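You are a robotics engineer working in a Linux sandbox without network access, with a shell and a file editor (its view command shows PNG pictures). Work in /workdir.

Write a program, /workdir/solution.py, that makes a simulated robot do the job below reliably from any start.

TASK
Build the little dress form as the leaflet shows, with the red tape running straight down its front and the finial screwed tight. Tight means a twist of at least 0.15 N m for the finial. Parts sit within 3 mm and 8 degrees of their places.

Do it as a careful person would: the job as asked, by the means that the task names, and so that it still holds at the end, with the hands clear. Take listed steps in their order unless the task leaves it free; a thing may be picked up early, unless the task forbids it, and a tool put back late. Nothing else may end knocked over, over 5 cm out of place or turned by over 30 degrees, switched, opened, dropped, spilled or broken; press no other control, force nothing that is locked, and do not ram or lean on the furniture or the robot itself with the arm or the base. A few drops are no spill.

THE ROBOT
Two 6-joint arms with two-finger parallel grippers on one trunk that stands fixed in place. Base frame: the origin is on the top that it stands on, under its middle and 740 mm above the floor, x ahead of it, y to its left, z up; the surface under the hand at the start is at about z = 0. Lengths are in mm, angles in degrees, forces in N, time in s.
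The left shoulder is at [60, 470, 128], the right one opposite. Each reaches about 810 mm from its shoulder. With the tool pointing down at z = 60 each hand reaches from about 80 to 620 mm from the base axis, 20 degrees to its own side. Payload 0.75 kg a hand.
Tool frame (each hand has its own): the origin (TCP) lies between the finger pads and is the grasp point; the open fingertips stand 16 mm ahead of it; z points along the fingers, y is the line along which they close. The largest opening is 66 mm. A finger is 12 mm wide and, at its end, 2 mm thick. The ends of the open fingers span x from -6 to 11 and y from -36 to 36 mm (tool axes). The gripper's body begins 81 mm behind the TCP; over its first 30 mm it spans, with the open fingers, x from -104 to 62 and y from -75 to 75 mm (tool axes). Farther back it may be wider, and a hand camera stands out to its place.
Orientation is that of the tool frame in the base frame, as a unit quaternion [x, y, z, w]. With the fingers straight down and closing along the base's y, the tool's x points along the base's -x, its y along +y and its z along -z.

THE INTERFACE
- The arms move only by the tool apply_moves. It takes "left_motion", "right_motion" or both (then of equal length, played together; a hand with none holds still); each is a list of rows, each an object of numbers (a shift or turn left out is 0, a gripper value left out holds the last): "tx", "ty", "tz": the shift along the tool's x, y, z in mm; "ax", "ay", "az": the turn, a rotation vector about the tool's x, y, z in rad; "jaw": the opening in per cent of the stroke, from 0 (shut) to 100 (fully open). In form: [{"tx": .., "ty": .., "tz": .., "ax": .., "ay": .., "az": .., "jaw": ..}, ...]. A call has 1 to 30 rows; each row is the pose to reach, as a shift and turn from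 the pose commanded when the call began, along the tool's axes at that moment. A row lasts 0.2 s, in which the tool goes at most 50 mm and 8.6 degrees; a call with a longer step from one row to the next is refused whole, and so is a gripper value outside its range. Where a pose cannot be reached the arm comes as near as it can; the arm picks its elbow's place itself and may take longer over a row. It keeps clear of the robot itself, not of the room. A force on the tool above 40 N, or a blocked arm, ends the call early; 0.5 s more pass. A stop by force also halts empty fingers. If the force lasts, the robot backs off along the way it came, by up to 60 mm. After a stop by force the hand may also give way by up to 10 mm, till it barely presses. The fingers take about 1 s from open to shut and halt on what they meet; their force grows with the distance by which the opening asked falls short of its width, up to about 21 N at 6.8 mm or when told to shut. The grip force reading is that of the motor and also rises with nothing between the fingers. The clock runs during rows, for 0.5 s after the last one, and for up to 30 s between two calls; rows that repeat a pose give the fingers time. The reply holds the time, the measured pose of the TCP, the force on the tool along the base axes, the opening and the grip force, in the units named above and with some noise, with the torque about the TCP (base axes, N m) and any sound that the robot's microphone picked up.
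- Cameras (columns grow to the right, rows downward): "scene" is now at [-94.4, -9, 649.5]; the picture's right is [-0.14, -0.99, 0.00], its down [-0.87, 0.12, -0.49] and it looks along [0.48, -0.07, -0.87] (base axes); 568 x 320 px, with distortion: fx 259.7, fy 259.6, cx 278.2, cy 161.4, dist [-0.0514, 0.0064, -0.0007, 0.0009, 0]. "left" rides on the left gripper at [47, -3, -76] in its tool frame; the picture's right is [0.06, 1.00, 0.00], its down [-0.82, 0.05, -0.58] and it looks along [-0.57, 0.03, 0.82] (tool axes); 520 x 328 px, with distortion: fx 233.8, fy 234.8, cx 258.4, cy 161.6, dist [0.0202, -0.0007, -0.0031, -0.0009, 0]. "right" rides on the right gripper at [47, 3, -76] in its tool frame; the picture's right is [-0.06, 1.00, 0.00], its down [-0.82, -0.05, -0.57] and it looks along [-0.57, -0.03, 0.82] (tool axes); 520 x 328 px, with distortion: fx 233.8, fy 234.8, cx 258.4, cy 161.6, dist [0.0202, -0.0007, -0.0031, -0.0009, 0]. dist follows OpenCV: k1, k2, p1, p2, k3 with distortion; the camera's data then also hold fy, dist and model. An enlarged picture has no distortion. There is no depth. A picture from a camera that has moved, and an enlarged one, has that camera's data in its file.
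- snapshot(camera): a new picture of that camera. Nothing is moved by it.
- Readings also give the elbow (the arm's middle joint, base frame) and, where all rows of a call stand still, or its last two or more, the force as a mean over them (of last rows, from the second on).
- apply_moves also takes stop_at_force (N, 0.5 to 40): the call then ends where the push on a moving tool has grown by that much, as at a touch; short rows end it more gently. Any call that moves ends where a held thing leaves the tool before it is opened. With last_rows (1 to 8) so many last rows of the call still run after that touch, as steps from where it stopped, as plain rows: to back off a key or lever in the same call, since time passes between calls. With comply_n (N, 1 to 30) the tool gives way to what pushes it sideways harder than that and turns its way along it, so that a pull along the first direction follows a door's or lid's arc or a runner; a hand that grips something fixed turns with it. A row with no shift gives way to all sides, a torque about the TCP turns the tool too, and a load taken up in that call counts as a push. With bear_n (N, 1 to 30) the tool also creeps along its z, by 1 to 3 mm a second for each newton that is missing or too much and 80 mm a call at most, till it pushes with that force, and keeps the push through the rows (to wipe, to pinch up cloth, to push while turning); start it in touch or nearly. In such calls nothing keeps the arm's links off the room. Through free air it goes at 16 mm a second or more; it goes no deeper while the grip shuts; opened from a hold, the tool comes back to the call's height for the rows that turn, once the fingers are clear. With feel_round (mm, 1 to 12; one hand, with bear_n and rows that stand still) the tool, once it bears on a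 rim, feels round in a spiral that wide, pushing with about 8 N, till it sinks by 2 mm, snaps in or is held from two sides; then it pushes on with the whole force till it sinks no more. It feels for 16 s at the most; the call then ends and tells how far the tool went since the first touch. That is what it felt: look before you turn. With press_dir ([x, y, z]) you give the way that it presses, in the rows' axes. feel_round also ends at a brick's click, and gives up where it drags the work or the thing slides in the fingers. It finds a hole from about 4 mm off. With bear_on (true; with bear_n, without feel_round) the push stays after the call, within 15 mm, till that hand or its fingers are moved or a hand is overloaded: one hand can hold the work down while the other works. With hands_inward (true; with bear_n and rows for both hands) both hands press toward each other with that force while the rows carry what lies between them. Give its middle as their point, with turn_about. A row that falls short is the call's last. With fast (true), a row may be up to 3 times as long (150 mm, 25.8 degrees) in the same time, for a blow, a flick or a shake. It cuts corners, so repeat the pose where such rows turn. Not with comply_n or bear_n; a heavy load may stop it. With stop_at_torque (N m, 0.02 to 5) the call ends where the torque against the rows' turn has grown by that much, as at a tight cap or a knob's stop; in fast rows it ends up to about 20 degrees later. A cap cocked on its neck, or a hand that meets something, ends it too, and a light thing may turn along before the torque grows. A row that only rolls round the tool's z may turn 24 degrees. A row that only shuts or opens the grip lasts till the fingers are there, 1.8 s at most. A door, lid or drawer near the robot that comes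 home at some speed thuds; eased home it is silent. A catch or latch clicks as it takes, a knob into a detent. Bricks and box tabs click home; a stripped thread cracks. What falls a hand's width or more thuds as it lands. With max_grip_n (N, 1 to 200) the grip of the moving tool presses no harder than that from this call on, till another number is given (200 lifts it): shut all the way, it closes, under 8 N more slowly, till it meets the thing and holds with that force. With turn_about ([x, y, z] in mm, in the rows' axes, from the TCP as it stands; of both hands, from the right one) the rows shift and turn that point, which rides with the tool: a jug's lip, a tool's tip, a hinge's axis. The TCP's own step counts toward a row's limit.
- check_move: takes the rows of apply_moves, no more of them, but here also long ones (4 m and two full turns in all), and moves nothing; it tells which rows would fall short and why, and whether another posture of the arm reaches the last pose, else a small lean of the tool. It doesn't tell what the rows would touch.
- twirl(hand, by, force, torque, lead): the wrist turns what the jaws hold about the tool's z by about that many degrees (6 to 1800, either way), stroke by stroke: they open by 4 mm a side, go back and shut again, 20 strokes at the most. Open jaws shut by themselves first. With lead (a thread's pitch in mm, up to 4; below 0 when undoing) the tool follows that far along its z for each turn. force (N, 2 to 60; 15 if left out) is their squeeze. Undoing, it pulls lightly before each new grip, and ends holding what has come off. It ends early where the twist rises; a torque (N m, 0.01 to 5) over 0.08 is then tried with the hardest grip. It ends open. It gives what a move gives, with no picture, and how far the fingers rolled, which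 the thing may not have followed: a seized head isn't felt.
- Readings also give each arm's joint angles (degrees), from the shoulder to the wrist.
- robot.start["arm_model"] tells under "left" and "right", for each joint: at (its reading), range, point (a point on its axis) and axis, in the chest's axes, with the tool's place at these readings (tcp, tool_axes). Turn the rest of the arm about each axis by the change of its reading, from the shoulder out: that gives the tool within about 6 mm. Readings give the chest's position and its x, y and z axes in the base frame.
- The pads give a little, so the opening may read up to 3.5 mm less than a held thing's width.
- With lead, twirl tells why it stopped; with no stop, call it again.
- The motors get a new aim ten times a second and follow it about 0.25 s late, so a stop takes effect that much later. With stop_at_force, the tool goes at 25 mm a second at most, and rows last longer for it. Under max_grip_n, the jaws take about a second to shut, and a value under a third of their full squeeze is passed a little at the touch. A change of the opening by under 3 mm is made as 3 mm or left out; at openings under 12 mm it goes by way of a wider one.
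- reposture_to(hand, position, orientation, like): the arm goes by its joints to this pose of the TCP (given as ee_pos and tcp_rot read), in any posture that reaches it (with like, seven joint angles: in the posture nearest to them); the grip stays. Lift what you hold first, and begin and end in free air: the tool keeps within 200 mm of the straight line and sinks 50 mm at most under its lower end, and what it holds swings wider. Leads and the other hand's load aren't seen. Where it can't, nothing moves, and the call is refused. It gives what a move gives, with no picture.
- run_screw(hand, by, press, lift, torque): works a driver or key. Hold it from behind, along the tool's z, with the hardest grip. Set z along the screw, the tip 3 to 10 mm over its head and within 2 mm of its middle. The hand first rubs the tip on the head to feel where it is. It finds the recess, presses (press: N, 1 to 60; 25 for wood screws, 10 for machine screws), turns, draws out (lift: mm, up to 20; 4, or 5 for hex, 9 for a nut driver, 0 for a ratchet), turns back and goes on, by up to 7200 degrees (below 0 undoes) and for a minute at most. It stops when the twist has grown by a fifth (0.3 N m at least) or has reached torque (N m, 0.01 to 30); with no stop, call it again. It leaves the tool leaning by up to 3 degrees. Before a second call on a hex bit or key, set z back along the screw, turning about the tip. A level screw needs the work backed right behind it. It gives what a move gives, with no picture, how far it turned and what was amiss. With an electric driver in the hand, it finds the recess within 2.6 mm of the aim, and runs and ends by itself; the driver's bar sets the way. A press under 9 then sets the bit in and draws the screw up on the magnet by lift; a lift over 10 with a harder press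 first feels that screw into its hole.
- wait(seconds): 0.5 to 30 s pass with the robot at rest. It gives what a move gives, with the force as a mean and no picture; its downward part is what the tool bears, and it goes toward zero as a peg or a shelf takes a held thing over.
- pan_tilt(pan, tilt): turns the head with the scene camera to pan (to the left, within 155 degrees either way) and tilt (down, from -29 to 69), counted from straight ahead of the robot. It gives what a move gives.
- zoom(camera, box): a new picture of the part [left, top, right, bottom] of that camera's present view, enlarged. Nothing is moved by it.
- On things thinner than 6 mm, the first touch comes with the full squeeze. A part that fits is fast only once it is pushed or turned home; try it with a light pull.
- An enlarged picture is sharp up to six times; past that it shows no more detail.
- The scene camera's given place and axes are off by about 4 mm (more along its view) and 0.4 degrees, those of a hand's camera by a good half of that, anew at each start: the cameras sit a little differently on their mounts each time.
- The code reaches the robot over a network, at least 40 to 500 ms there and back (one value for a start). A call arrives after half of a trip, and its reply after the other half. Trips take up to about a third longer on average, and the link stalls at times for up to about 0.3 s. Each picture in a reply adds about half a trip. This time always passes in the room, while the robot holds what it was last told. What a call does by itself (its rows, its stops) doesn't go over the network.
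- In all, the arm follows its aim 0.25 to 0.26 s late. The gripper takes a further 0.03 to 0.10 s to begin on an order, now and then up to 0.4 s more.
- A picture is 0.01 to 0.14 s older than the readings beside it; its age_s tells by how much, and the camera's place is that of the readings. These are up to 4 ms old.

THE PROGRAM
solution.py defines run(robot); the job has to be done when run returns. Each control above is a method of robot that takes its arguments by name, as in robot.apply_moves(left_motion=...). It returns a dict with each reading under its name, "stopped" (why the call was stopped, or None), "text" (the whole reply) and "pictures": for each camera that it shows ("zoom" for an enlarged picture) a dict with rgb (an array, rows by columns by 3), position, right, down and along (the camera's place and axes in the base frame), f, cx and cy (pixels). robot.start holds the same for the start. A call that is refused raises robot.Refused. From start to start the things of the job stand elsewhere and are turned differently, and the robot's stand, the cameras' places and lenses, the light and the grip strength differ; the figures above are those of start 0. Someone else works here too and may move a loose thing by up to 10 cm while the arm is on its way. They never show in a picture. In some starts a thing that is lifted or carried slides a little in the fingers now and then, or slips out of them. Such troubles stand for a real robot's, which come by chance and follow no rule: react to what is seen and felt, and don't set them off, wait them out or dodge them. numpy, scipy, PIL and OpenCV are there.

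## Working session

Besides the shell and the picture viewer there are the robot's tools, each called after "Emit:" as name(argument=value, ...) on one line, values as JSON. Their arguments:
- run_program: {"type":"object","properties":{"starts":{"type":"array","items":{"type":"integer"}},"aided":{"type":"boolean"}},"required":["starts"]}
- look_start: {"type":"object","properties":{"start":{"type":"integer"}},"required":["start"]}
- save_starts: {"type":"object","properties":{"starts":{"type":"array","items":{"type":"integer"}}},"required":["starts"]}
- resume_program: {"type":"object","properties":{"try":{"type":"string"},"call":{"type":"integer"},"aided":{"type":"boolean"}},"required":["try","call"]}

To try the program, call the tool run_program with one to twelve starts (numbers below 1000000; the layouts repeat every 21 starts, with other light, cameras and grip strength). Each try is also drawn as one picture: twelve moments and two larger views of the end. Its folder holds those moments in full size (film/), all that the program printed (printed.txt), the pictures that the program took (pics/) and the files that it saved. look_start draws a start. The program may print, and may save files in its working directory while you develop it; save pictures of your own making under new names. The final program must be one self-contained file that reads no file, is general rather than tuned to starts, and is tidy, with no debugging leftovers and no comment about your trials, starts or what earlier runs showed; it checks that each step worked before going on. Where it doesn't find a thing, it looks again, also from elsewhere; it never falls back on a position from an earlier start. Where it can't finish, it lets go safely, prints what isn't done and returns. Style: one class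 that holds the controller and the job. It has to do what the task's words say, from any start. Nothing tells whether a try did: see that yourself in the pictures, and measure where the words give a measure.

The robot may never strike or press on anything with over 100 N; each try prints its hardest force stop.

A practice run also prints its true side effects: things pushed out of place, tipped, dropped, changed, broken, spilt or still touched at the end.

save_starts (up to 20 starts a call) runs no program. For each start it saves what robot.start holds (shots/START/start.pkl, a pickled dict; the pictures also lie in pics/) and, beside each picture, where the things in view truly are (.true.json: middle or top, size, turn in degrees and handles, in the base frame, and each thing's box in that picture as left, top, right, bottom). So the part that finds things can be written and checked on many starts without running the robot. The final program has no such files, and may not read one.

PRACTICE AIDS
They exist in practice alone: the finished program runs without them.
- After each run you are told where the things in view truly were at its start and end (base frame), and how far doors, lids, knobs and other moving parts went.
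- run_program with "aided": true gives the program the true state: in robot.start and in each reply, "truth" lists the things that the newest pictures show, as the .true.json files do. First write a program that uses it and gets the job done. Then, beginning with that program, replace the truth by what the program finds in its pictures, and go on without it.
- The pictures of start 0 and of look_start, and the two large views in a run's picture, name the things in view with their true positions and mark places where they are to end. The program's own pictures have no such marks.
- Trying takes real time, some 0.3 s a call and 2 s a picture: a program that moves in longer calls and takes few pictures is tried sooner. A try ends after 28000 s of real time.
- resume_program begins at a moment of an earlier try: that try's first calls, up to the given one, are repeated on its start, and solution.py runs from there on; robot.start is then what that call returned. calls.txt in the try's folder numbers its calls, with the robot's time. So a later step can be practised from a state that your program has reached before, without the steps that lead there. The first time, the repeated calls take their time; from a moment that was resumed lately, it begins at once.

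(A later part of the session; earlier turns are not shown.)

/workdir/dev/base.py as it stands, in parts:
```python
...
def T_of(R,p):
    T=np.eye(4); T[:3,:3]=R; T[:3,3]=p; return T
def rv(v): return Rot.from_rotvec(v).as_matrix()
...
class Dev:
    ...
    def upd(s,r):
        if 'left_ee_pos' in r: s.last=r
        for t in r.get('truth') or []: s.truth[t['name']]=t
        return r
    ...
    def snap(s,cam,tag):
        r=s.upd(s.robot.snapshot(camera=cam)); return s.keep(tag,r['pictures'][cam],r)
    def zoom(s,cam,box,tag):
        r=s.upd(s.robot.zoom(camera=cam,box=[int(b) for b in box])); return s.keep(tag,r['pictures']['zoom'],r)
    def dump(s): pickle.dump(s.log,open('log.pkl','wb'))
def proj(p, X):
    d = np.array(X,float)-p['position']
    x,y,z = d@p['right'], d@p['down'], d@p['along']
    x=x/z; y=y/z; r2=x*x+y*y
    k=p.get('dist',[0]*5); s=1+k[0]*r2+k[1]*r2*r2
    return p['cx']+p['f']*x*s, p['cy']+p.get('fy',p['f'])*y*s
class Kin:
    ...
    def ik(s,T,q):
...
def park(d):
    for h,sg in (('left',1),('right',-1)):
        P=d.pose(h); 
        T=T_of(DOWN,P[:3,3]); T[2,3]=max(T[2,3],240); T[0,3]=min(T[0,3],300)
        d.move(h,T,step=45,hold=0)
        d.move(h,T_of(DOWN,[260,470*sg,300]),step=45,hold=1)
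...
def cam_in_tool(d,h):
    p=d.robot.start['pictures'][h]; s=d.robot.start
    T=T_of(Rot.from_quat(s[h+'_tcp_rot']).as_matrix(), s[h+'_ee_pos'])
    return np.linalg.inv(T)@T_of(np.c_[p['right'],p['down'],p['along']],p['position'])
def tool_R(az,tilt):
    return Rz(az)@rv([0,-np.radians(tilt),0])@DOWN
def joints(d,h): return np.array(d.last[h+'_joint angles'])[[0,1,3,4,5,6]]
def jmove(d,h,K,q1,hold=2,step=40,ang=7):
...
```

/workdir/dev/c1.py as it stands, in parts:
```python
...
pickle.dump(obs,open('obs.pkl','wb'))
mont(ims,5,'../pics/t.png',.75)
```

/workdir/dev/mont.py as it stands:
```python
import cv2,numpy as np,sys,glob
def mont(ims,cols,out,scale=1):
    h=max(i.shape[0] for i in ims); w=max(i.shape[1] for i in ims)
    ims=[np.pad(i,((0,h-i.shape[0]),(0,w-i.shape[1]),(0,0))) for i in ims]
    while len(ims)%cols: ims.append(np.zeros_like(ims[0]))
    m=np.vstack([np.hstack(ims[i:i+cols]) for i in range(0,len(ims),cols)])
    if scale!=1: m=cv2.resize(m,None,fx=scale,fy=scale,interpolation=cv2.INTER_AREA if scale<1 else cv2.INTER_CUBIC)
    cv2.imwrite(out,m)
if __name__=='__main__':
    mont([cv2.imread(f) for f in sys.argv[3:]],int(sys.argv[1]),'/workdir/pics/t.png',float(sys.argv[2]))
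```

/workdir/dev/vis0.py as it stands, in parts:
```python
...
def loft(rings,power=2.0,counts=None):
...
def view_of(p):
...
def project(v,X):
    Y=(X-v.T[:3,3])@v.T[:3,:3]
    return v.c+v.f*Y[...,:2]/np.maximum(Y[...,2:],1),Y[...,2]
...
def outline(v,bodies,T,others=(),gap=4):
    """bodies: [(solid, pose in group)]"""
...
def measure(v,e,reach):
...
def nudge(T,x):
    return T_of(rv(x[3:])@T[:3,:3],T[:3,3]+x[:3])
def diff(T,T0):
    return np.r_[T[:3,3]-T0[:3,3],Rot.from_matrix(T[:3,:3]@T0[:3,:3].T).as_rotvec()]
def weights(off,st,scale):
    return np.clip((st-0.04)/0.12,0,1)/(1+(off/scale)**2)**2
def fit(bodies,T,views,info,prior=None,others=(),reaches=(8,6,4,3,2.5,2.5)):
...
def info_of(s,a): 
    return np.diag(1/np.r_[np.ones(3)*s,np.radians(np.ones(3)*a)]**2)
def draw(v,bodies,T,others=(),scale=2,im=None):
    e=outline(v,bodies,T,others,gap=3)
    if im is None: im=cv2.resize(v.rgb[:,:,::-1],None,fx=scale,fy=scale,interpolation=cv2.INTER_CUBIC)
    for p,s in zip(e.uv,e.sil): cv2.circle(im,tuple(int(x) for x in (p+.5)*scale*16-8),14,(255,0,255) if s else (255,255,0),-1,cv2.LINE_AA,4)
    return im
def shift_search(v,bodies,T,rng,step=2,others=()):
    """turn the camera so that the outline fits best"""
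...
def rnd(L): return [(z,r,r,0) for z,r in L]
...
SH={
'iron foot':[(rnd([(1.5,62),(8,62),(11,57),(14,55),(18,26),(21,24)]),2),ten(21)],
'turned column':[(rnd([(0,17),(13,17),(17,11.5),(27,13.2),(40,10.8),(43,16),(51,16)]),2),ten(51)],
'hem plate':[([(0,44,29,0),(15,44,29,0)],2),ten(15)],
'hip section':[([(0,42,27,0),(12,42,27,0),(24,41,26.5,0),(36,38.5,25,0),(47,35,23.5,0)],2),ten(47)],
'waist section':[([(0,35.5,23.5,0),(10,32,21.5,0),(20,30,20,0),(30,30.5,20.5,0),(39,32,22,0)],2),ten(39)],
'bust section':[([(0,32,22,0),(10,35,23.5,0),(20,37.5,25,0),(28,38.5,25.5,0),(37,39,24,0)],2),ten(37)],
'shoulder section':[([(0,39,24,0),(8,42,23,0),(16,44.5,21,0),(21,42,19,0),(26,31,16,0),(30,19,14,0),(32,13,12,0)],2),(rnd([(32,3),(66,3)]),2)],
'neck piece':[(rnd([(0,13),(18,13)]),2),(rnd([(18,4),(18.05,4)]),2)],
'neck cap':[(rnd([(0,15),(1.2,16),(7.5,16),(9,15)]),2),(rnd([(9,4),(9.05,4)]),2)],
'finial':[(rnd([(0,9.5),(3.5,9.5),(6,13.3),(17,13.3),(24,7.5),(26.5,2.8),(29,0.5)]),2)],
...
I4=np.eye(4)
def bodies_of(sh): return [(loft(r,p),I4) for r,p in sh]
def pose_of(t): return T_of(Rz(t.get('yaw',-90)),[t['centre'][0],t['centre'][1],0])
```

View /workdir/pics/t.png

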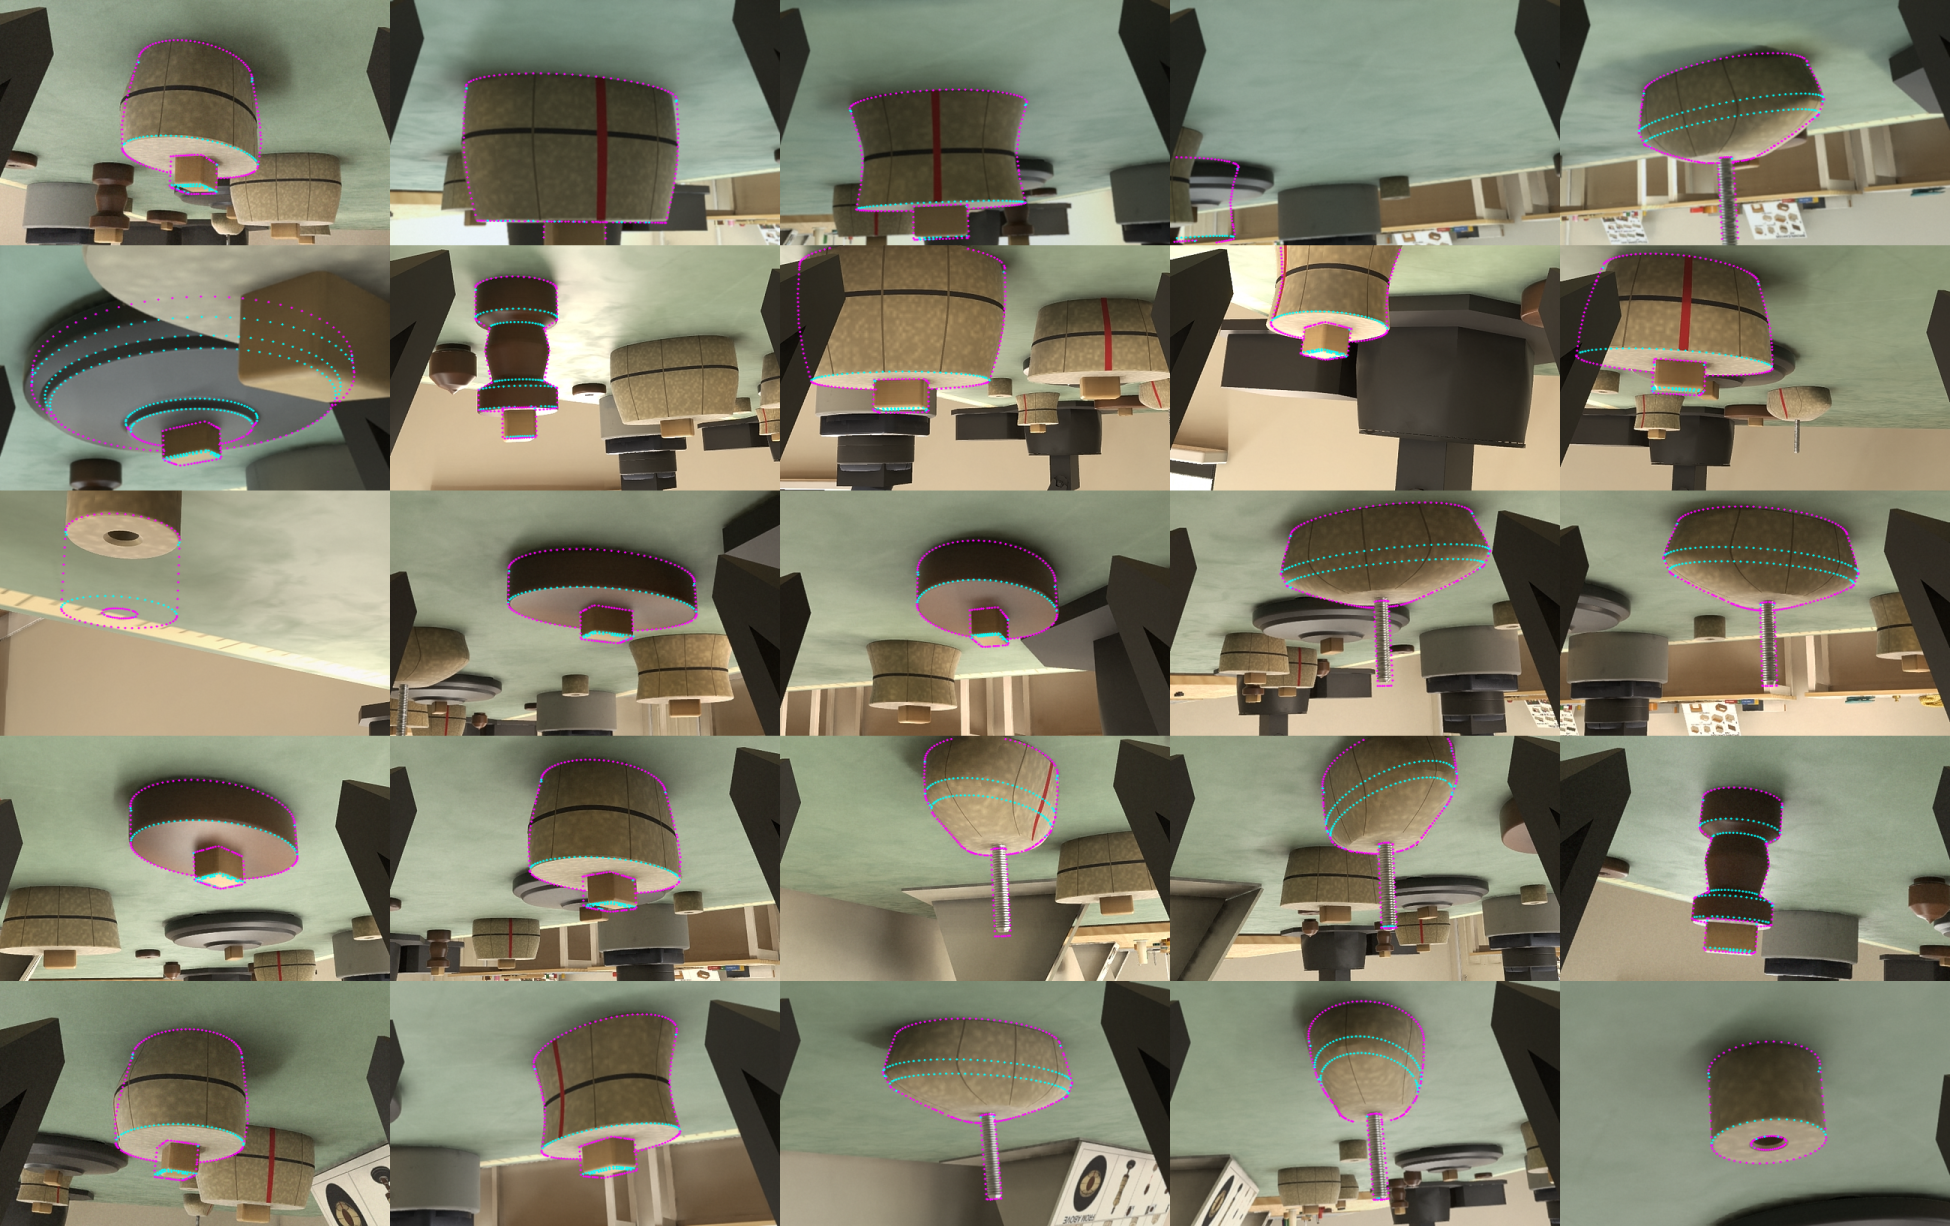

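```bash
cd /workdir/dev; cat > c2.py <<'EOF'
from vis0 import *
from mont import mont
import os,sys
obs=[o for o in pickle.load(open('obs.pkl','rb')) if o['g']>0.36]
obs=[o for o in obs if not (o['side'] and np.linalg.norm(diff(o['T'],o['T0'])[:3])>50)]
for o in obs: o['v'].im=cv2.GaussianBlur(o['v'].rgb.astype(np.float32),(0,0),0.8)
# parameter table
P={};SG={}
def par(name,v,s):
    if name not in P: P[name]=float(v); SG[name]=s
    return P[name]
def R_(n,L,zfix=(0,)):
    out=[]
    for k,(z,r) in enumerate(L):
        rr=par(f'{n}.r{k}',r,1.5); out.append((par(f'{n}.z{k}',z,.01 if z==0 else 1.5),rr,rr,0))
    return out
def E_(n,L,sym=False):
    top=par(n+'.h',L[-1][0],2)
    return [(z*top/L[-1][0],par(f'{n}.a{k}',a,2),par(f'{n}.b{k}',b,2),0 if sym else par(f'{n}.c{k}',c,1.5)) for k,(z,a,b,c) in enumerate(L)]
def res(L,n):
    L=np.array(L,float); z=np.linspace(0,L[-1,0],n)
    return list(zip(*[np.interp(z,L[:,0],L[:,i]) for i in range(4)]))
def build():
    a,b,h=par('t.a',10,1),par('t.b',6.5,1),par('t.h',11.8,1)
    def tn(r): z=r[-1][0]; return ([(z,a,b,0),(z+h-.35,a,b,0),(z+h,a-.0-.35,b-.35,0)][:1]+[(z+h,a,b,0)],14)
    S={}
    for n in ('iron foot','turned column'):
        r=R_(n,[(x[0],x[1]) for x in SH[n][0][0]]); S[n]=[(r,2),tn(r)]
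    r=E_('hem plate',SH['hem plate'][0][0],True); S['hem plate']=[(r,par('hem.p',2,.1)),tn(r)]
    for n in ('hip section','waist section','bust section'):
        r=E_(n,res(SH[n][0][0],6)); S[n]=[(r,par(n+'.p',2,.2)),tn(r)]
    n='shoulder section'; L=SH[n][0][0]
    r=E_(n,[(z,*[np.interp(z,np.array(L)[:,0],np.array(L)[:,i]) for i in (1,2,3)]) for z in (0,7,14,18,21,24,27,30,32)]); rr=par('rod.r',2.8,.5)
    S[n]=[(r,par(n+'.p',2,.2)),([(r[-1][0],rr,rr,0),(par('rod.z',66,.4),rr,rr,0)],2)]
    for n,L in (('neck piece',[(0,13),(18,13)]),('neck cap',[(0,15.7),(8.7,15.7)])):
        r=R_(n,L); hr=par(n+'.hole',4,1); S[n]=[(r,2),(rnd([(r[-1][0],hr),(r[-1][0]+.05,hr)]),2)]
    S['finial']=[(R_('finial',[(x[0],x[1]) for x in SH['finial'][0][0]]),2)]
    return S
S=build()
for n in S: par(n+'.oy',0,2)
if os.path.exists('params.pkl'): P0=dict(P); P.update({k:v for k,v in pickle.load(open('params.pkl','rb')).items() if k in P})
else: P0=dict(P)
names=list(P); NP=len(names)
def mk(S,cnt=None):
    out={}
    for n,s in S.items():
        out[n]=[]
        for k,(r,p) in enumerate(s):
            l=loft(r,p,cnt[n][k][0].counts if cnt else None)
            if not cnt and n in('shoulder section','finial'):
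                c,sh=l.counts; sh=sh.copy()
                if n=='shoulder section' and k==0: sh[1:]=False
                l=loft(r,p,(c,sh))
            out[n].append((l,I4))
    return out
for it,reach in enumerate(eval(sys.argv[1])):
    S=build(); B=mk(S); D={}
    for k in names:
        P[k]+=.02; S2=build(); P[k]-=.02
        for n in S:
            if any(np.any(np.array(a[0])!=np.array(b[0])) or a[1]!=b[1] for a,b in zip(S[n],S2[n])):
                b2=mk({n:S2[n]},B)[n]
                D.setdefault(n,{})[k]=[(x[0].P-y[0].P)/.02 for x,y in zip(b2,B[n])]
    N=NP+6*len(obs); runs=sorted({o['f'] for o in obs if not o['side']}); N2=N+6*len(runs)
    rows=[]
    for k,o in enumerate(obs):
        e=outline(o['v'],B[o['n']],o['T']); off,st=measure(o['v'],e,reach*(1.5 if o['side'] else 1))
        gl=e.g@o['T'][:3,:3]; cols=[];J=[]
        for nm,dP in D[o['n']].items():
            j=np.zeros(len(off))
            for b in range(len(dP)):
                m=e.body==b; j[m]=(gl[m]*(dP[b][e.i[m]]*(1-e.w[m,None])+dP[b][e.j[m]]*e.w[m,None])).sum(1)
            J.append(j); cols.append(names.index(nm))
        J=np.c_[np.array(J).T,e.g,np.cross(e.P-o['T'][:3,3],e.g)]; cols+=list(range(NP+6*k,NP+6*k+6))
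        rows.append((J,np.array(cols),off,st))
    H0=np.zeros((N2,N2)); b0=np.zeros(N2)
    def add(cols,J,r,w):
        J=np.atleast_2d(J); H0[np.ix_(cols,cols)]+=J.T@(w[:,None]*J); b0[cols]+=J.T@(w*r)
    for i,k in enumerate(names): add([i],[[1.]],np.array([P0[k]-P[k]]),np.array([1/SG[k]**2]))
    for n in ('hip section','waist section','bust section','shoulder section'):
        for c in 'abc':
            for k in range(1,4 if n[0]!='s' else 7):
                ks=[f'{n}.{c}{k+j}' for j in (-1,0,1,2)]; J=np.array([[1.,-3,3,-1]])
                add([names.index(x) for x in ks],J,-J@np.array([P[x]-(P0[x] if n[0]=='s' else 0) for x in ks]),np.array([1/.7**2]))
    for k,o in enumerate(obs):
        c=list(range(NP+6*k,NP+6*k+6)); d=diff(o['T'],o['T0'])
        if o['side']: add(c,np.eye(6),-d,np.diag(info_of(30,10))); continue
        r=runs.index(o['f']); a=o['T0'][:3,3]-o['v'].T[:3,3]
        A=np.eye(6); A[:3,3:]=-np.cross(np.eye(3),a)
        A[:3,3:]=np.array([np.cross(e_,a) for e_ in np.eye(3)]).T
        oy=np.r_[o['T0'][:3,1],0,0,0]
        add(c+list(range(N+6*r,N+6*r+6))+[names.index(o['n']+'.oy')],np.c_[np.eye(6),-A,-oy],-d+oy*P[o['n']+'.oy'],np.diag(info_of([.35,.35,.1],[.05,.05,.35])))
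    for r in range(len(runs)): add(list(range(N+6*r,N+6*r+6)),np.eye(6),np.zeros(6),np.diag(info_of(3,.3)))
    x=np.zeros(N2)
    for sub in range(3):
        H=H0.copy(); b=b0.copy()
        for J,c,off,st in rows:
            w=weights(off-J@x[c],st,max(1,reach*.5))*.4; H[np.ix_(c,c)]+=J.T@(w[:,None]*J); b[c]+=J.T@(w*off)
        x=np.linalg.solve(H,b)
    for i,k in enumerate(names): P[k]+=x[i]
    for k,o in enumerate(obs):
        o['T']=nudge(o['T'],x[NP+6*k:NP+6*k+6]); J,c,off,st=rows[k]; o['g2']=((np.abs(off-J@x[c])<1.2)&(st>.06)).mean()
    print(it,[round(float(np.mean([o['g2'] for o in obs if o['n']==n])),2) for n in S],flush=True)
print(x[N:].reshape(-1,6)*[1,1,1,57,57,57])
S=build(); B=mk(S)
for n in S: print(n,round(P[n+'.oy'],2),[(np.round(r,1).tolist(),round(p,2)) for r,p in S[n]])
pickle.dump(P,open('params.pkl','wb')); pickle.dump(S,open('shapes2.pkl','wb'))
ims=[]
for n in S:
    oo=[o for o in obs if o['n']==n]; oo=[o for o in oo if o['side']][:2]+[o for o in oo if not o['side']][3:]
    for o in oo[:3]:
        im=draw(o['v'],B[n],o['T'],scale=1.5); u=project(o['v'],o['T'][:3,3]+[0,0,20])[0]*1.5
        im=np.pad(im,((200,200),(200,200),(0,0))); x_,y_=np.clip(u.astype(int)+200,170,None); ims.append(im[y_-160:y_+160,x_-160:x_+160])
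mont(ims,6,'../pics/t.png')
for o in obs: o['v'].im=None
pickle.dump(obs,open('obs.pkl','wb'))
EOF
time python3 c2.py "[8,8,6,6,4,4,3,3,3]"
```

```text
0 [0.69, 0.81, 0.87, 0.79, 0.89, 0.8, 0.76, 0.88, 0.85, 0.85]
1 [0.76, 0.8, 0.88, 0.82, 0.9, 0.84, 0.77, 0.86, 0.83, 0.87]
2 [0.7, 0.84, 0.89, 0.84, 0.91, 0.86, 0.79, 0.88, 0.87, 0.84]
3 [0.77, 0.84, 0.89, 0.83, 0.91, 0.85, 0.8, 0.88, 0.86, 0.83]
4 [0.81, 0.87, 0.9, 0.85, 0.93, 0.87, 0.81, 0.89, 0.88, 0.83]
5 [0.84, 0.88, 0.9, 0.85, 0.92, 0.87, 0.81, 0.89, 0.89, 0.82]
6 [0.85, 0.88, 0.91, 0.85, 0.93, 0.87, 0.82, 0.88, 0.89, 0.82]
7 [0.85, 0.89, 0.91, 0.86, 0.92, 0.87, 0.82, 0.88, 0.89, 0.84]
8 [0.85, 0.89, 0.91, 0.86, 0.92, 0.87, 0.82, 0.88, 0.89, 0.86]
[[  1.89   0.49   0.41   0.02   0.14  -0.13]
 [ -1.48   4.99  -1.69   0.07  -0.15   0.19]
 [  3.58   0.91  -4.99   0.47  -0.09   0.16]
 [  2.7    1.25   2.27   0.35  -0.12  -0.12]
 [ -1.87  -2.44  -3.6   -0.01   0.24  -0.07]
 [  1.69  -3.42  -3.85  -0.09  -0.27  -0.14]
 [ -0.11  -1.04  -0.2   -0.13  -0.26  -0.31]
 [ -7.64   1.92   3.57  -0.07   0.26  -0.08]
 [  1.45  -2.46 -10.53   0.09   0.16   0.01]
 [  1.49  -0.12  -5.58  -0.1   -0.16   0.2 ]
 [  3.16   1.29  -6.65  -0.15  -0.16  -0.24]
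 [ -2.03  -2.93  -0.43   0.15   0.22  -0.23]]
iron foot 0.49 [([[0.9, 61.7, 61.7, 0.0], [9.1, 61.5, 61.5, 0.0], [11.6, 57.5, 57.5, 0.0], [15.0, 54.5, 54.5, 0.0], [18.1, 25.6, 25.6, 0.0], [20.8, 24.0, 24.0, 0.0]], 2), ([[20.8, 9.8, 5.8, 0.0], [31.3, 9.8, 5.8, 0.0]], 14)]
turned column 0.05 [([[-0.0, 16.7, 16.7, 0.0], [13.7, 16.8, 16.8, 0.0], [16.5, 11.4, 11.4, 0.0], [25.2, 13.3, 13.3, 0.0], [39.1, 10.0, 10.0, 0.0], [42.1, 15.7, 15.7, 0.0], [51.1, 15.8, 15.8, 0.0]], 2), ([[51.1, 9.8, 5.8, 0.0], [61.6, 9.8, 5.8, 0.0]], 14)]
hem plate 0.06 [([[0.0, 43.2, 28.4, 0.0], [14.7, 43.5, 28.7, 0.0]], np.float64(2.0)), ([[14.7, 9.8, 5.8, 0.0], [25.3, 9.8, 5.8, 0.0]], 14)]
hip section -1.75 [([[0.0, 41.0, 26.7, 1.2], [9.4, 41.8, 27.2, 1.4], [18.8, 42.0, 27.3, 1.4], [28.2, 40.9, 26.6, 1.2], [37.6, 38.3, 25.2, 0.9], [47.0, 35.3, 23.3, 0.4]], np.float64(2.3)), ([[47.0, 9.8, 5.8, 0.0], [57.5, 9.8, 5.8, 0.0]], 14)]
waist section -0.34 [([[0.0, 35.1, 23.3, 0.4], [7.8, 31.9, 21.7, 0.1], [15.5, 29.6, 20.8, -0.2], [23.3, 28.9, 20.7, -0.3], [31.1, 29.7, 21.1, -0.5], [38.8, 31.9, 21.6, -0.7]], np.float64(2.29)), ([[38.8, 9.8, 5.8, 0.0], [49.3, 9.8, 5.8, 0.0]], 14)]
bust section 2.8 [([[0.0, 31.9, 21.6, -0.6], [7.4, 33.4, 23.4, -1.4], [14.9, 34.8, 24.8, -2.1], [22.3, 36.1, 25.5, -2.2], [29.8, 37.3, 24.9, -1.5], [37.2, 38.8, 23.6, -0.7]], np.float64(2.3)), ([[37.2, 9.8, 5.8, 0.0], [47.7, 9.8, 5.8, 0.0]], 14)]
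shoulder section 1.01 [([[0.0, 38.9, 23.5, -0.9], [6.7, 41.8, 22.4, -0.3], [13.3, 44.6, 20.6, -0.1], [17.1, 44.6, 19.3, 0.1], [20.0, 43.1, 18.2, 0.3], [22.9, 37.9, 16.9, 0.3], [25.7, 32.1, 15.9, 0.3], [28.6, 23.6, 15.1, 0.1], [30.5, 16.7, 13.8, -0.1]], np.float64(2.29)), ([[30.5, 1.9, 1.9, 0.0], [65.1, 1.9, 1.9, 0.0]], 2)]
neck piece -0.08 [([[-0.0, 12.8, 12.8, 0.0], [16.9, 12.9, 12.9, 0.0]], 2), ([[16.9, 3.6, 3.6, 0.0], [16.9, 3.6, 3.6, 0.0]], 2)]
neck cap -0.17 [([[0.0, 15.3, 15.3, 0.0], [7.3, 15.6, 15.6, 0.0]], 2), ([[7.3, 3.7, 3.7, 0.0], [7.3, 3.7, 3.7, 0.0]], 2)]
finial -0.18 [([[0.0, 11.4, 11.4, 0.0], [3.5, 9.5, 9.5, 0.0], [3.8, 13.1, 13.1, 0.0], [17.2, 13.3, 13.3, 0.0], [23.7, 7.1, 7.1, 0.0], [26.3, 2.4, 2.4, 0.0], [28.3, -0.5, -0.5, 0.0]], 2)]
real	0m11.765s
user	0m12.627s
sys	0m0.520s
```

View /workdir/pics/t.png

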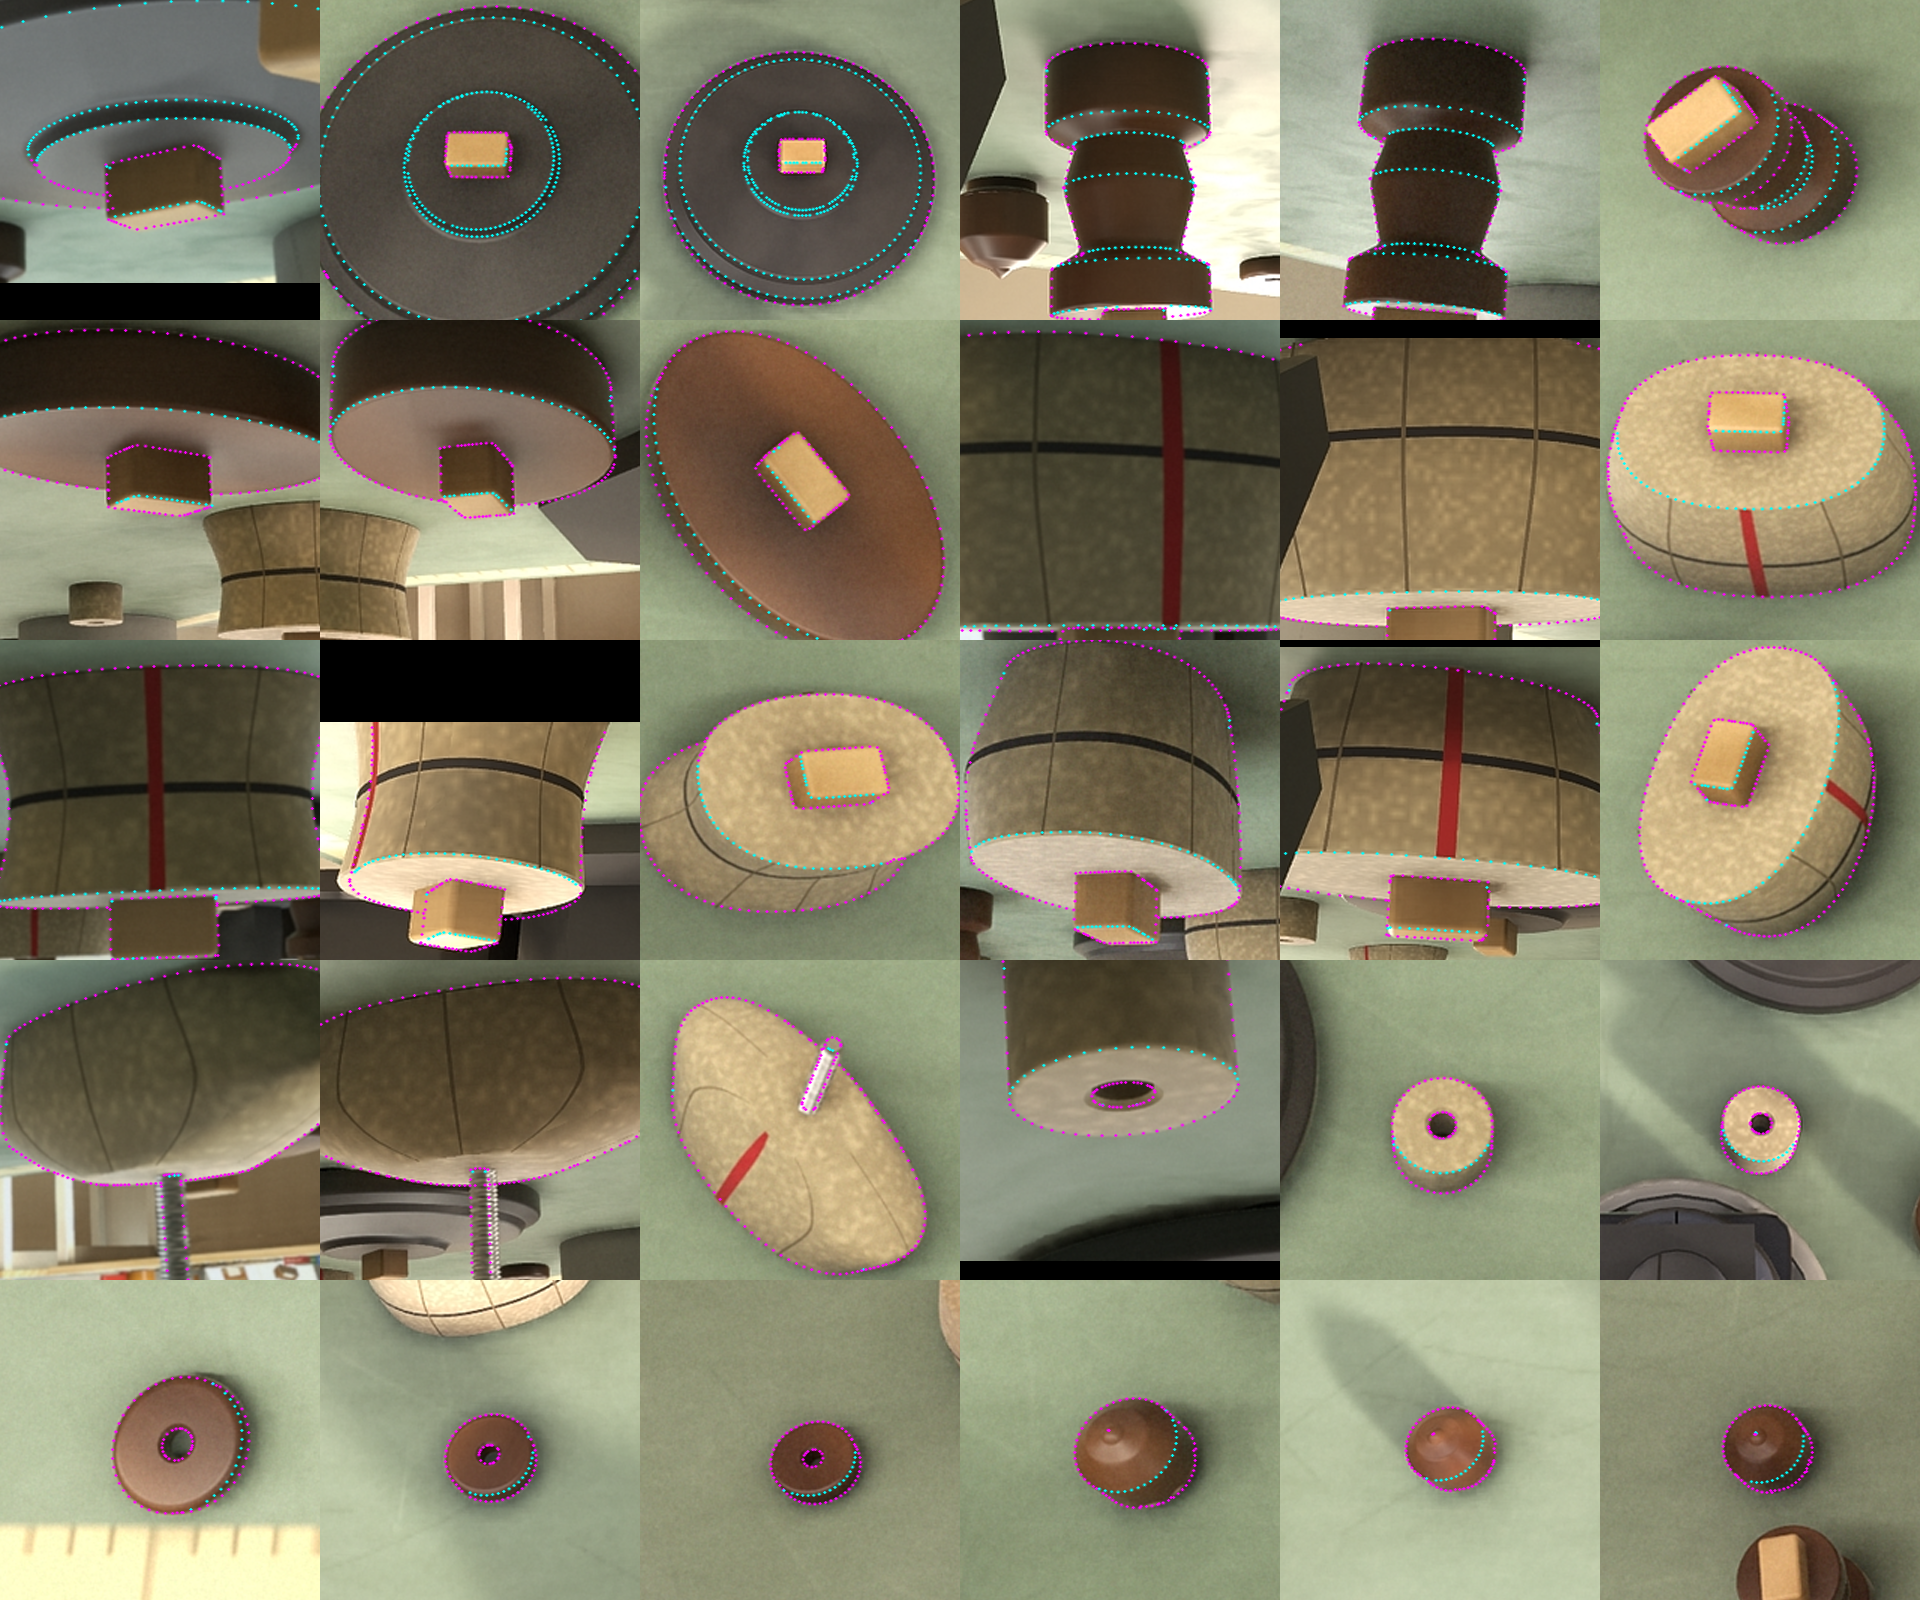

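```bash
cd /workdir/dev; cat > e4.py <<'EOF'
def run(robot):
    d=Dev(robot); s=robot.start
    K={h:Kin(s['arm_model'][h],np.array(s['chest position']),s['chest axes']) for h in ('left','right')}
    park(d)
    d.upd(robot.pan_tilt(pan=0,tilt=67)); d.snap('scene','scene67')
    rng=np.random.default_rng(int(s['left_ee_pos'][0]))
    for h,sg in (('left',1),('right',-1)):
        C=cam_in_tool(d,h); home=K[h].ik(d.cmd[h],joints(d,h)); n=0
        while n<22:
            p=np.array([rng.uniform(60,290),sg*rng.uniform(-60,330),rng.uniform(120,260)])
            if np.hypot(p[0],p[1])<200 and p[0]<170: continue
            az=rng.uniform(0,360); look=p[:2]+150*np.array([np.cos(np.radians(az)),np.sin(np.radians(az))])
            if not (50<look[0]<330 and abs(look[1])<320): continue
            T=T_of(rv(np.radians(rng.normal(0,1,3)*[10,10,0]))@tool_R(az,0),p)
            q=K[h].ik(T,home)
            if q is None or q[4]<30 or q[2]<20 or (q<K[h].rng[:,0]+6).any() or (q>K[h].rng[:,1]-6).any() or abs(q[3])>70: continue
            if p[0]>250 and p[1]>-100 and p[2]<200: continue
            n+=1
            jmove(d,h,K[h],q); d.snap(h,'k'+h)
            if n%4==0:
                for k in range(2):
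                    dq=rng.choice([-1,1],6)*3 if k==0 else -dq
                    jmove(d,h,K[h],q+dq,hold=0); jmove(d,h,K[h],q); d.snap(h,'r'+h)
        jmove(d,h,K[h],home,hold=0)
    d.upd(robot.pan_tilt(pan=0,tilt=40))
    for az in (0,90,180):
        T=T_of(tool_R(az,0),[260,-250,300]); jmove(d,'right',K['right'],K['right'].ik(T,joints(d,'right')))
        p=d.snap('scene','g'); u,v=proj(p,[260,-250,370]); d.zoom('scene',[u-140,v-80,u+140,v+80],'grip')
    d.dump()
EOF
cat base.py e4.py > ../solution.py
```

```text
(no output)
```

Emit:
run_program(starts=[0,8,12,3], aided=true)

```text
start 0: the program ran to its end; ended at 274 s after 179 calls; force stops 0; side effects: none; picture: runs/008_start0/film.png
truly, at the start (base frame, mm): turned column middle [98.0, 118.0, 32.0], turned 6.0 degrees; hem plate middle [25.0, -260.0, 14.0], turned 99.0 degrees; hip section middle [240.0, 124.0, 30.0], turned 7.0 degrees; waist section middle [247.0, -175.0, 26.0], turned 16.0 degrees; bust section middle [216.0, 306.0, 25.0], turned -85.0 degrees; shoulder section middle [116.0, -304.0, 33.0], turned -76.0 degrees; neck piece middle [21.0, -84.0, 9.0], turned -30.0 degrees; neck cap middle [41.0, 171.0, 5.0], turned 60.0 degrees; finial middle [103.0, 314.0, 15.0], turned 65.0 degrees; iron foot middle [180.0, 0.0, 17.0], turned -90.0 degrees; leaflet middle [483.0, 284.0, 133.0], turned -93.0 degrees
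truly, at the end (base frame, mm): turned column middle [98.0, 118.0, 32.0], turned 6.0 degrees; hem plate middle [25.0, -260.0, 14.0], turned 99.0 degrees; hip section middle [240.0, 124.0, 30.0], turned 7.0 degrees; waist section middle [247.0, -175.0, 26.0], turned 16.0 degrees; bust section middle [216.0, 306.0, 25.0], turned -85.0 degrees; shoulder section middle [116.0, -304.0, 33.0], turned -76.0 degrees; neck piece middle [21.0, -84.0, 9.0], turned -30.0 degrees; neck cap middle [41.0, 171.0, 5.0], turned 60.0 degrees; leaflet middle [483.0, 284.0, 133.0], turned -93.0 degrees; iron foot middle [180.0, 0.0, 17.0], turned -90.0 degrees

start 8: the program ran to its end; ended at 304 s after 181 calls; force stops 0; side effects: none; picture: runs/008_start8/film.png
truly, at the start (base frame, mm): turned column middle [156.0, 282.0, 32.0], turned 134.0 degrees; hem plate middle [39.0, -305.0, 14.0], turned -56.0 degrees; hip section middle [333.0, 61.0, 30.0], turned 169.0 degrees; waist section middle [142.0, -201.0, 26.0], turned 124.0 degrees; bust section middle [273.0, 188.0, 25.0], turned -99.0 degrees; shoulder section middle [342.0, -396.0, 33.0], turned 112.0 degrees; neck piece middle [307.0, -145.0, 9.0], turned -41.0 degrees; neck cap middle [3.0, 249.0, 5.0], turned 60.0 degrees; finial middle [175.0, 119.0, 15.0], turned -148.0 degrees; iron foot middle [180.0, -50.0, 17.0], turned -90.0 degrees; leaflet middle [509.0, 116.0, 133.0], turned -88.0 degrees
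truly, at the end (base frame, mm): turned column middle [156.0, 282.0, 32.0], turned 134.0 degrees; hem plate middle [39.0, -305.0, 14.0], turned -56.0 degrees; hip section middle [333.0, 61.0, 30.0], turned 169.0 degrees; waist section middle [142.0, -201.0, 26.0], turned 124.0 degrees; bust section middle [273.0, 188.0, 25.0], turned -99.0 degrees; shoulder section middle [342.0, -396.0, 33.0], turned 112.0 degrees; neck piece middle [307.0, -145.0, 9.0], turned -41.0 degrees; neck cap middle [3.0, 249.0, 5.0], turned 60.0 degrees; finial middle [175.0, 119.0, 15.0], turned -148.0 degrees; iron foot middle [180.0, -50.0, 17.0], turned -90.0 degrees

start 12: the program ran to its end; ended at 287 s after 175 calls; force stops 0; side effects: none; picture: runs/008_start12/film.png
truly, at the start (base frame, mm): turned column middle [137.0, 330.0, 32.0], turned -140.0 degrees; hem plate middle [174.0, -370.0, 14.0], turned -1.0 degrees; hip section middle [134.0, 186.0, 30.0], turned -16.0 degrees; waist section middle [65.0, -285.0, 26.0], turned -147.0 degrees; bust section middle [202.0, 96.0, 25.0], turned 162.0 degrees; shoulder section middle [236.0, -223.0, 33.0], turned -134.0 degrees; neck piece middle [66.0, -128.0, 9.0], turned 13.0 degrees; neck cap middle [10.0, 113.0, 5.0], turned -137.0 degrees; finial middle [43.0, 290.0, 15.0], turned -40.0 degrees; leaflet middle [489.0, 156.0, 133.0], turned -89.0 degrees
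truly, at the end (base frame, mm): turned column middle [137.0, 330.0, 32.0], turned -140.0 degrees; hem plate middle [174.0, -370.0, 14.0], turned -1.0 degrees; hip section middle [134.0, 186.0, 30.0], turned -16.0 degrees; waist section middle [65.0, -285.0, 26.0], turned -147.0 degrees; bust section middle [202.0, 96.0, 25.0], turned 162.0 degrees; shoulder section middle [236.0, -223.0, 33.0], turned -134.0 degrees; neck piece middle [66.0, -128.0, 9.0], turned 13.0 degrees; finial middle [43.0, 290.0, 15.0], turned -40.0 degrees; iron foot middle [180.0, -50.0, 17.0], turned -90.0 degrees; leaflet middle [489.0, 156.0, 133.0], turned -89.0 degrees

start 3: the program ran to its end; ended at 245 s after 177 calls; force stops 0; side effects: none; picture: runs/008_start3/film.png
truly, at the start (base frame, mm): turned column middle [247.0, 211.0, 32.0], turned -164.0 degrees; hem plate middle [3.0, -173.0, 14.0], turned 78.0 degrees; hip section middle [345.0, -90.0, 30.0], turned 148.0 degrees; waist section middle [138.0, -238.0, 26.0], turned 137.0 degrees; bust section middle [124.0, 134.0, 25.0], turned -21.0 degrees; shoulder section middle [351.0, -385.0, 33.0], turned 94.0 degrees; neck piece middle [73.0, -327.0, 9.0], turned -179.0 degrees; neck cap middle [341.0, 68.0, 5.0], turned 111.0 degrees; finial middle [61.0, 289.0, 15.0], turned -166.0 degrees; leaflet middle [498.0, 201.0, 133.0], turned -85.0 degrees; iron foot middle [180.0, -50.0, 17.0], turned -90.0 degrees
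truly, at the end (base frame, mm): turned column middle [247.0, 211.0, 32.0], turned -164.0 degrees; hem plate middle [3.0, -173.0, 14.0], turned 78.0 degrees; hip section middle [345.0, -90.0, 30.0], turned 148.0 degrees; waist section middle [138.0, -238.0, 26.0], turned 137.0 degrees; bust section middle [124.0, 134.0, 25.0], turned -21.0 degrees; shoulder section middle [351.0, -385.0, 33.0], turned 94.0 degrees; neck piece middle [73.0, -327.0, 9.0], turned -179.0 degrees; neck cap middle [341.0, 68.0, 5.0], turned 111.0 degrees; finial middle [61.0, 289.0, 15.0], turned -166.0 degrees; iron foot middle [180.0, -50.0, 17.0], turned -90.0 degrees; leaflet middle [498.0, 201.0, 133.0], turned -85.0 degrees
```

```bash
cd /workdir/dev; cat > k1.py <<'EOF'
from vis0 import *
import vis0
from mont import mont
import glob,os,json
S=pickle.load(open('shapes2.pkl','rb')); PP=pickle.load(open('params.pkl','rb'))
B={n:bodies_of(s) for n,s in S.items()}
mask=np.zeros((328,520),np.uint8)
cv2.fillPoly(mask,[np.array([(0,155),(170,103),(186,135),(135,328),(0,328)]),np.array([(520,140),(335,93),(324,125),(385,328),(520,328)])],1)
o0=vis0.outline
def o1(v,*a,**k):
    e=o0(v,*a,**k); ok=mask[e.uv[:,1].astype(int),e.uv[:,0].astype(int)]==0
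    return NS(**{a:b[ok] for a,b in vars(e).items()})
vis0.outline=o1
out=[]; ims=[]
for f in sorted(glob.glob('../runs/008_*/log.pkl')):
    log=pickle.load(open(f,'rb')); tr=log[-1]['truth']
    G=[]
    for n in S:
        if n in tr:
            W=pose_of(tr[n])@T_of(np.eye(3),[0,PP[n+'.oy'],0.5]); G+=[(s,W) for s,_ in B[n]]
    for L in log:
        if L['tag'] not in('kleft','kright','rleft','rright'): continue
        v=view_of(L['pic']); C=v.T[:3,3]; piv=C-v.T[:3,2]*C[2]/v.T[2,2]
        T0=T_of(np.eye(3),piv); G2=[(s,np.linalg.inv(T0)@W) for s,W in G]
        try: T,sc=shift_search(v,G2,T0,50,2)
        except Exception as e: print('fail'); continue
        T,g,rms,H=fit(G2,T,[v],info_of(20,8),reaches=(12,10,8,6,4,3,2,2,2))
        cam=T0@np.linalg.inv(T)@v.T
        sd=np.sqrt(np.diag(np.linalg.inv(H)))
        out.append(dict(f=f,tag=L['tag'],state=L['state'],cam=cam,rcam=v.T,g=g,sd=sd,cmd=L['cmd'],H=H,piv=piv))
        if len(ims)<12 and len(out)%3==0: ims.append(draw(v,G2,T,scale=1))
    print(f,np.array([o['g'] for o in out if o['f']==f]))
pickle.dump(out,open('kin.pkl','wb'))
mont(ims[:6]+[cv2.imread(f) for f in sorted(glob.glob('../runs/008_start8/*grip.png'))],3,'../pics/t.png')
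EOF
time python3 k1.py
```

```text
../runs/008_start0/log.pkl [0.77 0.87 0.8  0.87 0.88 0.86 0.59 0.82 0.89 0.89 0.9  0.89 0.82 0.81 0.92 0.68 0.78 0.76 0.91 0.89 0.87 0.85 0.82 0.8  0.77 0.87 0.91 0.91 0.94 0.89 0.82 0.93 0.86 0.81 0.78 0.84 0.83 0.85 0.92
 0.87 0.84 0.84 0.9  0.85 0.83 0.87 0.8  0.86 0.87 0.86 0.84 0.87 0.92 0.84 0.85 0.86 0.9  0.88 0.91 0.78 0.82 0.79 0.77 0.76]
../runs/008_start12/log.pkl [0.91 0.92 0.9  0.91 0.91 0.91 0.94 0.93 0.91 0.92 0.91 0.91 0.96 0.91 0.92 0.87 0.86 0.87 0.92 0.85 0.86 0.9  0.9  0.88 0.9  0.85 0.94 0.94 0.91 0.94 0.94 0.9  0.89 0.87 0.9  0.9  0.87 0.87 0.87
 0.82 0.87 0.83 0.82 0.83 0.78 0.85 0.91 0.8  0.88 0.85 0.83 0.83 0.9  0.9  0.88 0.88 0.91 0.81 0.87 0.88 0.86 0.86 0.82 0.82]
../runs/008_start3/log.pkl [0.92 0.85 0.89 0.92 0.96 0.93 0.94 0.92 0.9  0.84 0.87 0.82 0.91 0.95 0.92 0.91 0.89 0.9  0.93 0.87 0.89 0.87 0.85 0.86 0.91 0.88 0.87 0.92 0.93 0.94 0.9  0.87 0.93 0.83 0.81 0.78 0.8  0.82 0.87
 0.77 0.96 0.87 0.88 0.87 0.87 0.76 0.84 0.77 0.73 0.8  0.87 0.89 0.83 0.83 0.85 0.86 0.83 0.85 0.85 0.79 0.81 0.79 0.8  0.8 ]
../runs/008_start8/log.pkl [0.82 0.82 0.82 0.88 0.91 0.89 0.87 0.89 0.89 0.97 0.91 0.93 0.86 0.9  0.9  0.9  0.92 0.89 0.93 0.86 0.9  0.86 0.87 0.87 0.92 0.88 0.88 0.84 0.87 0.87 0.93 0.9  0.77 0.43 0.82 0.8  0.78 0.82 0.93
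 0.93 0.87 0.86 0.85 0.86 0.88 0.86 0.81 0.85 0.84 0.87 0.79 0.8  0.9  0.8  0.79 0.8  0.84 0.87 0.89 0.84 0.82 0.84 0.92 0.85]
real	4m50.890s
user	4m40.500s
sys	0m9.130s
```

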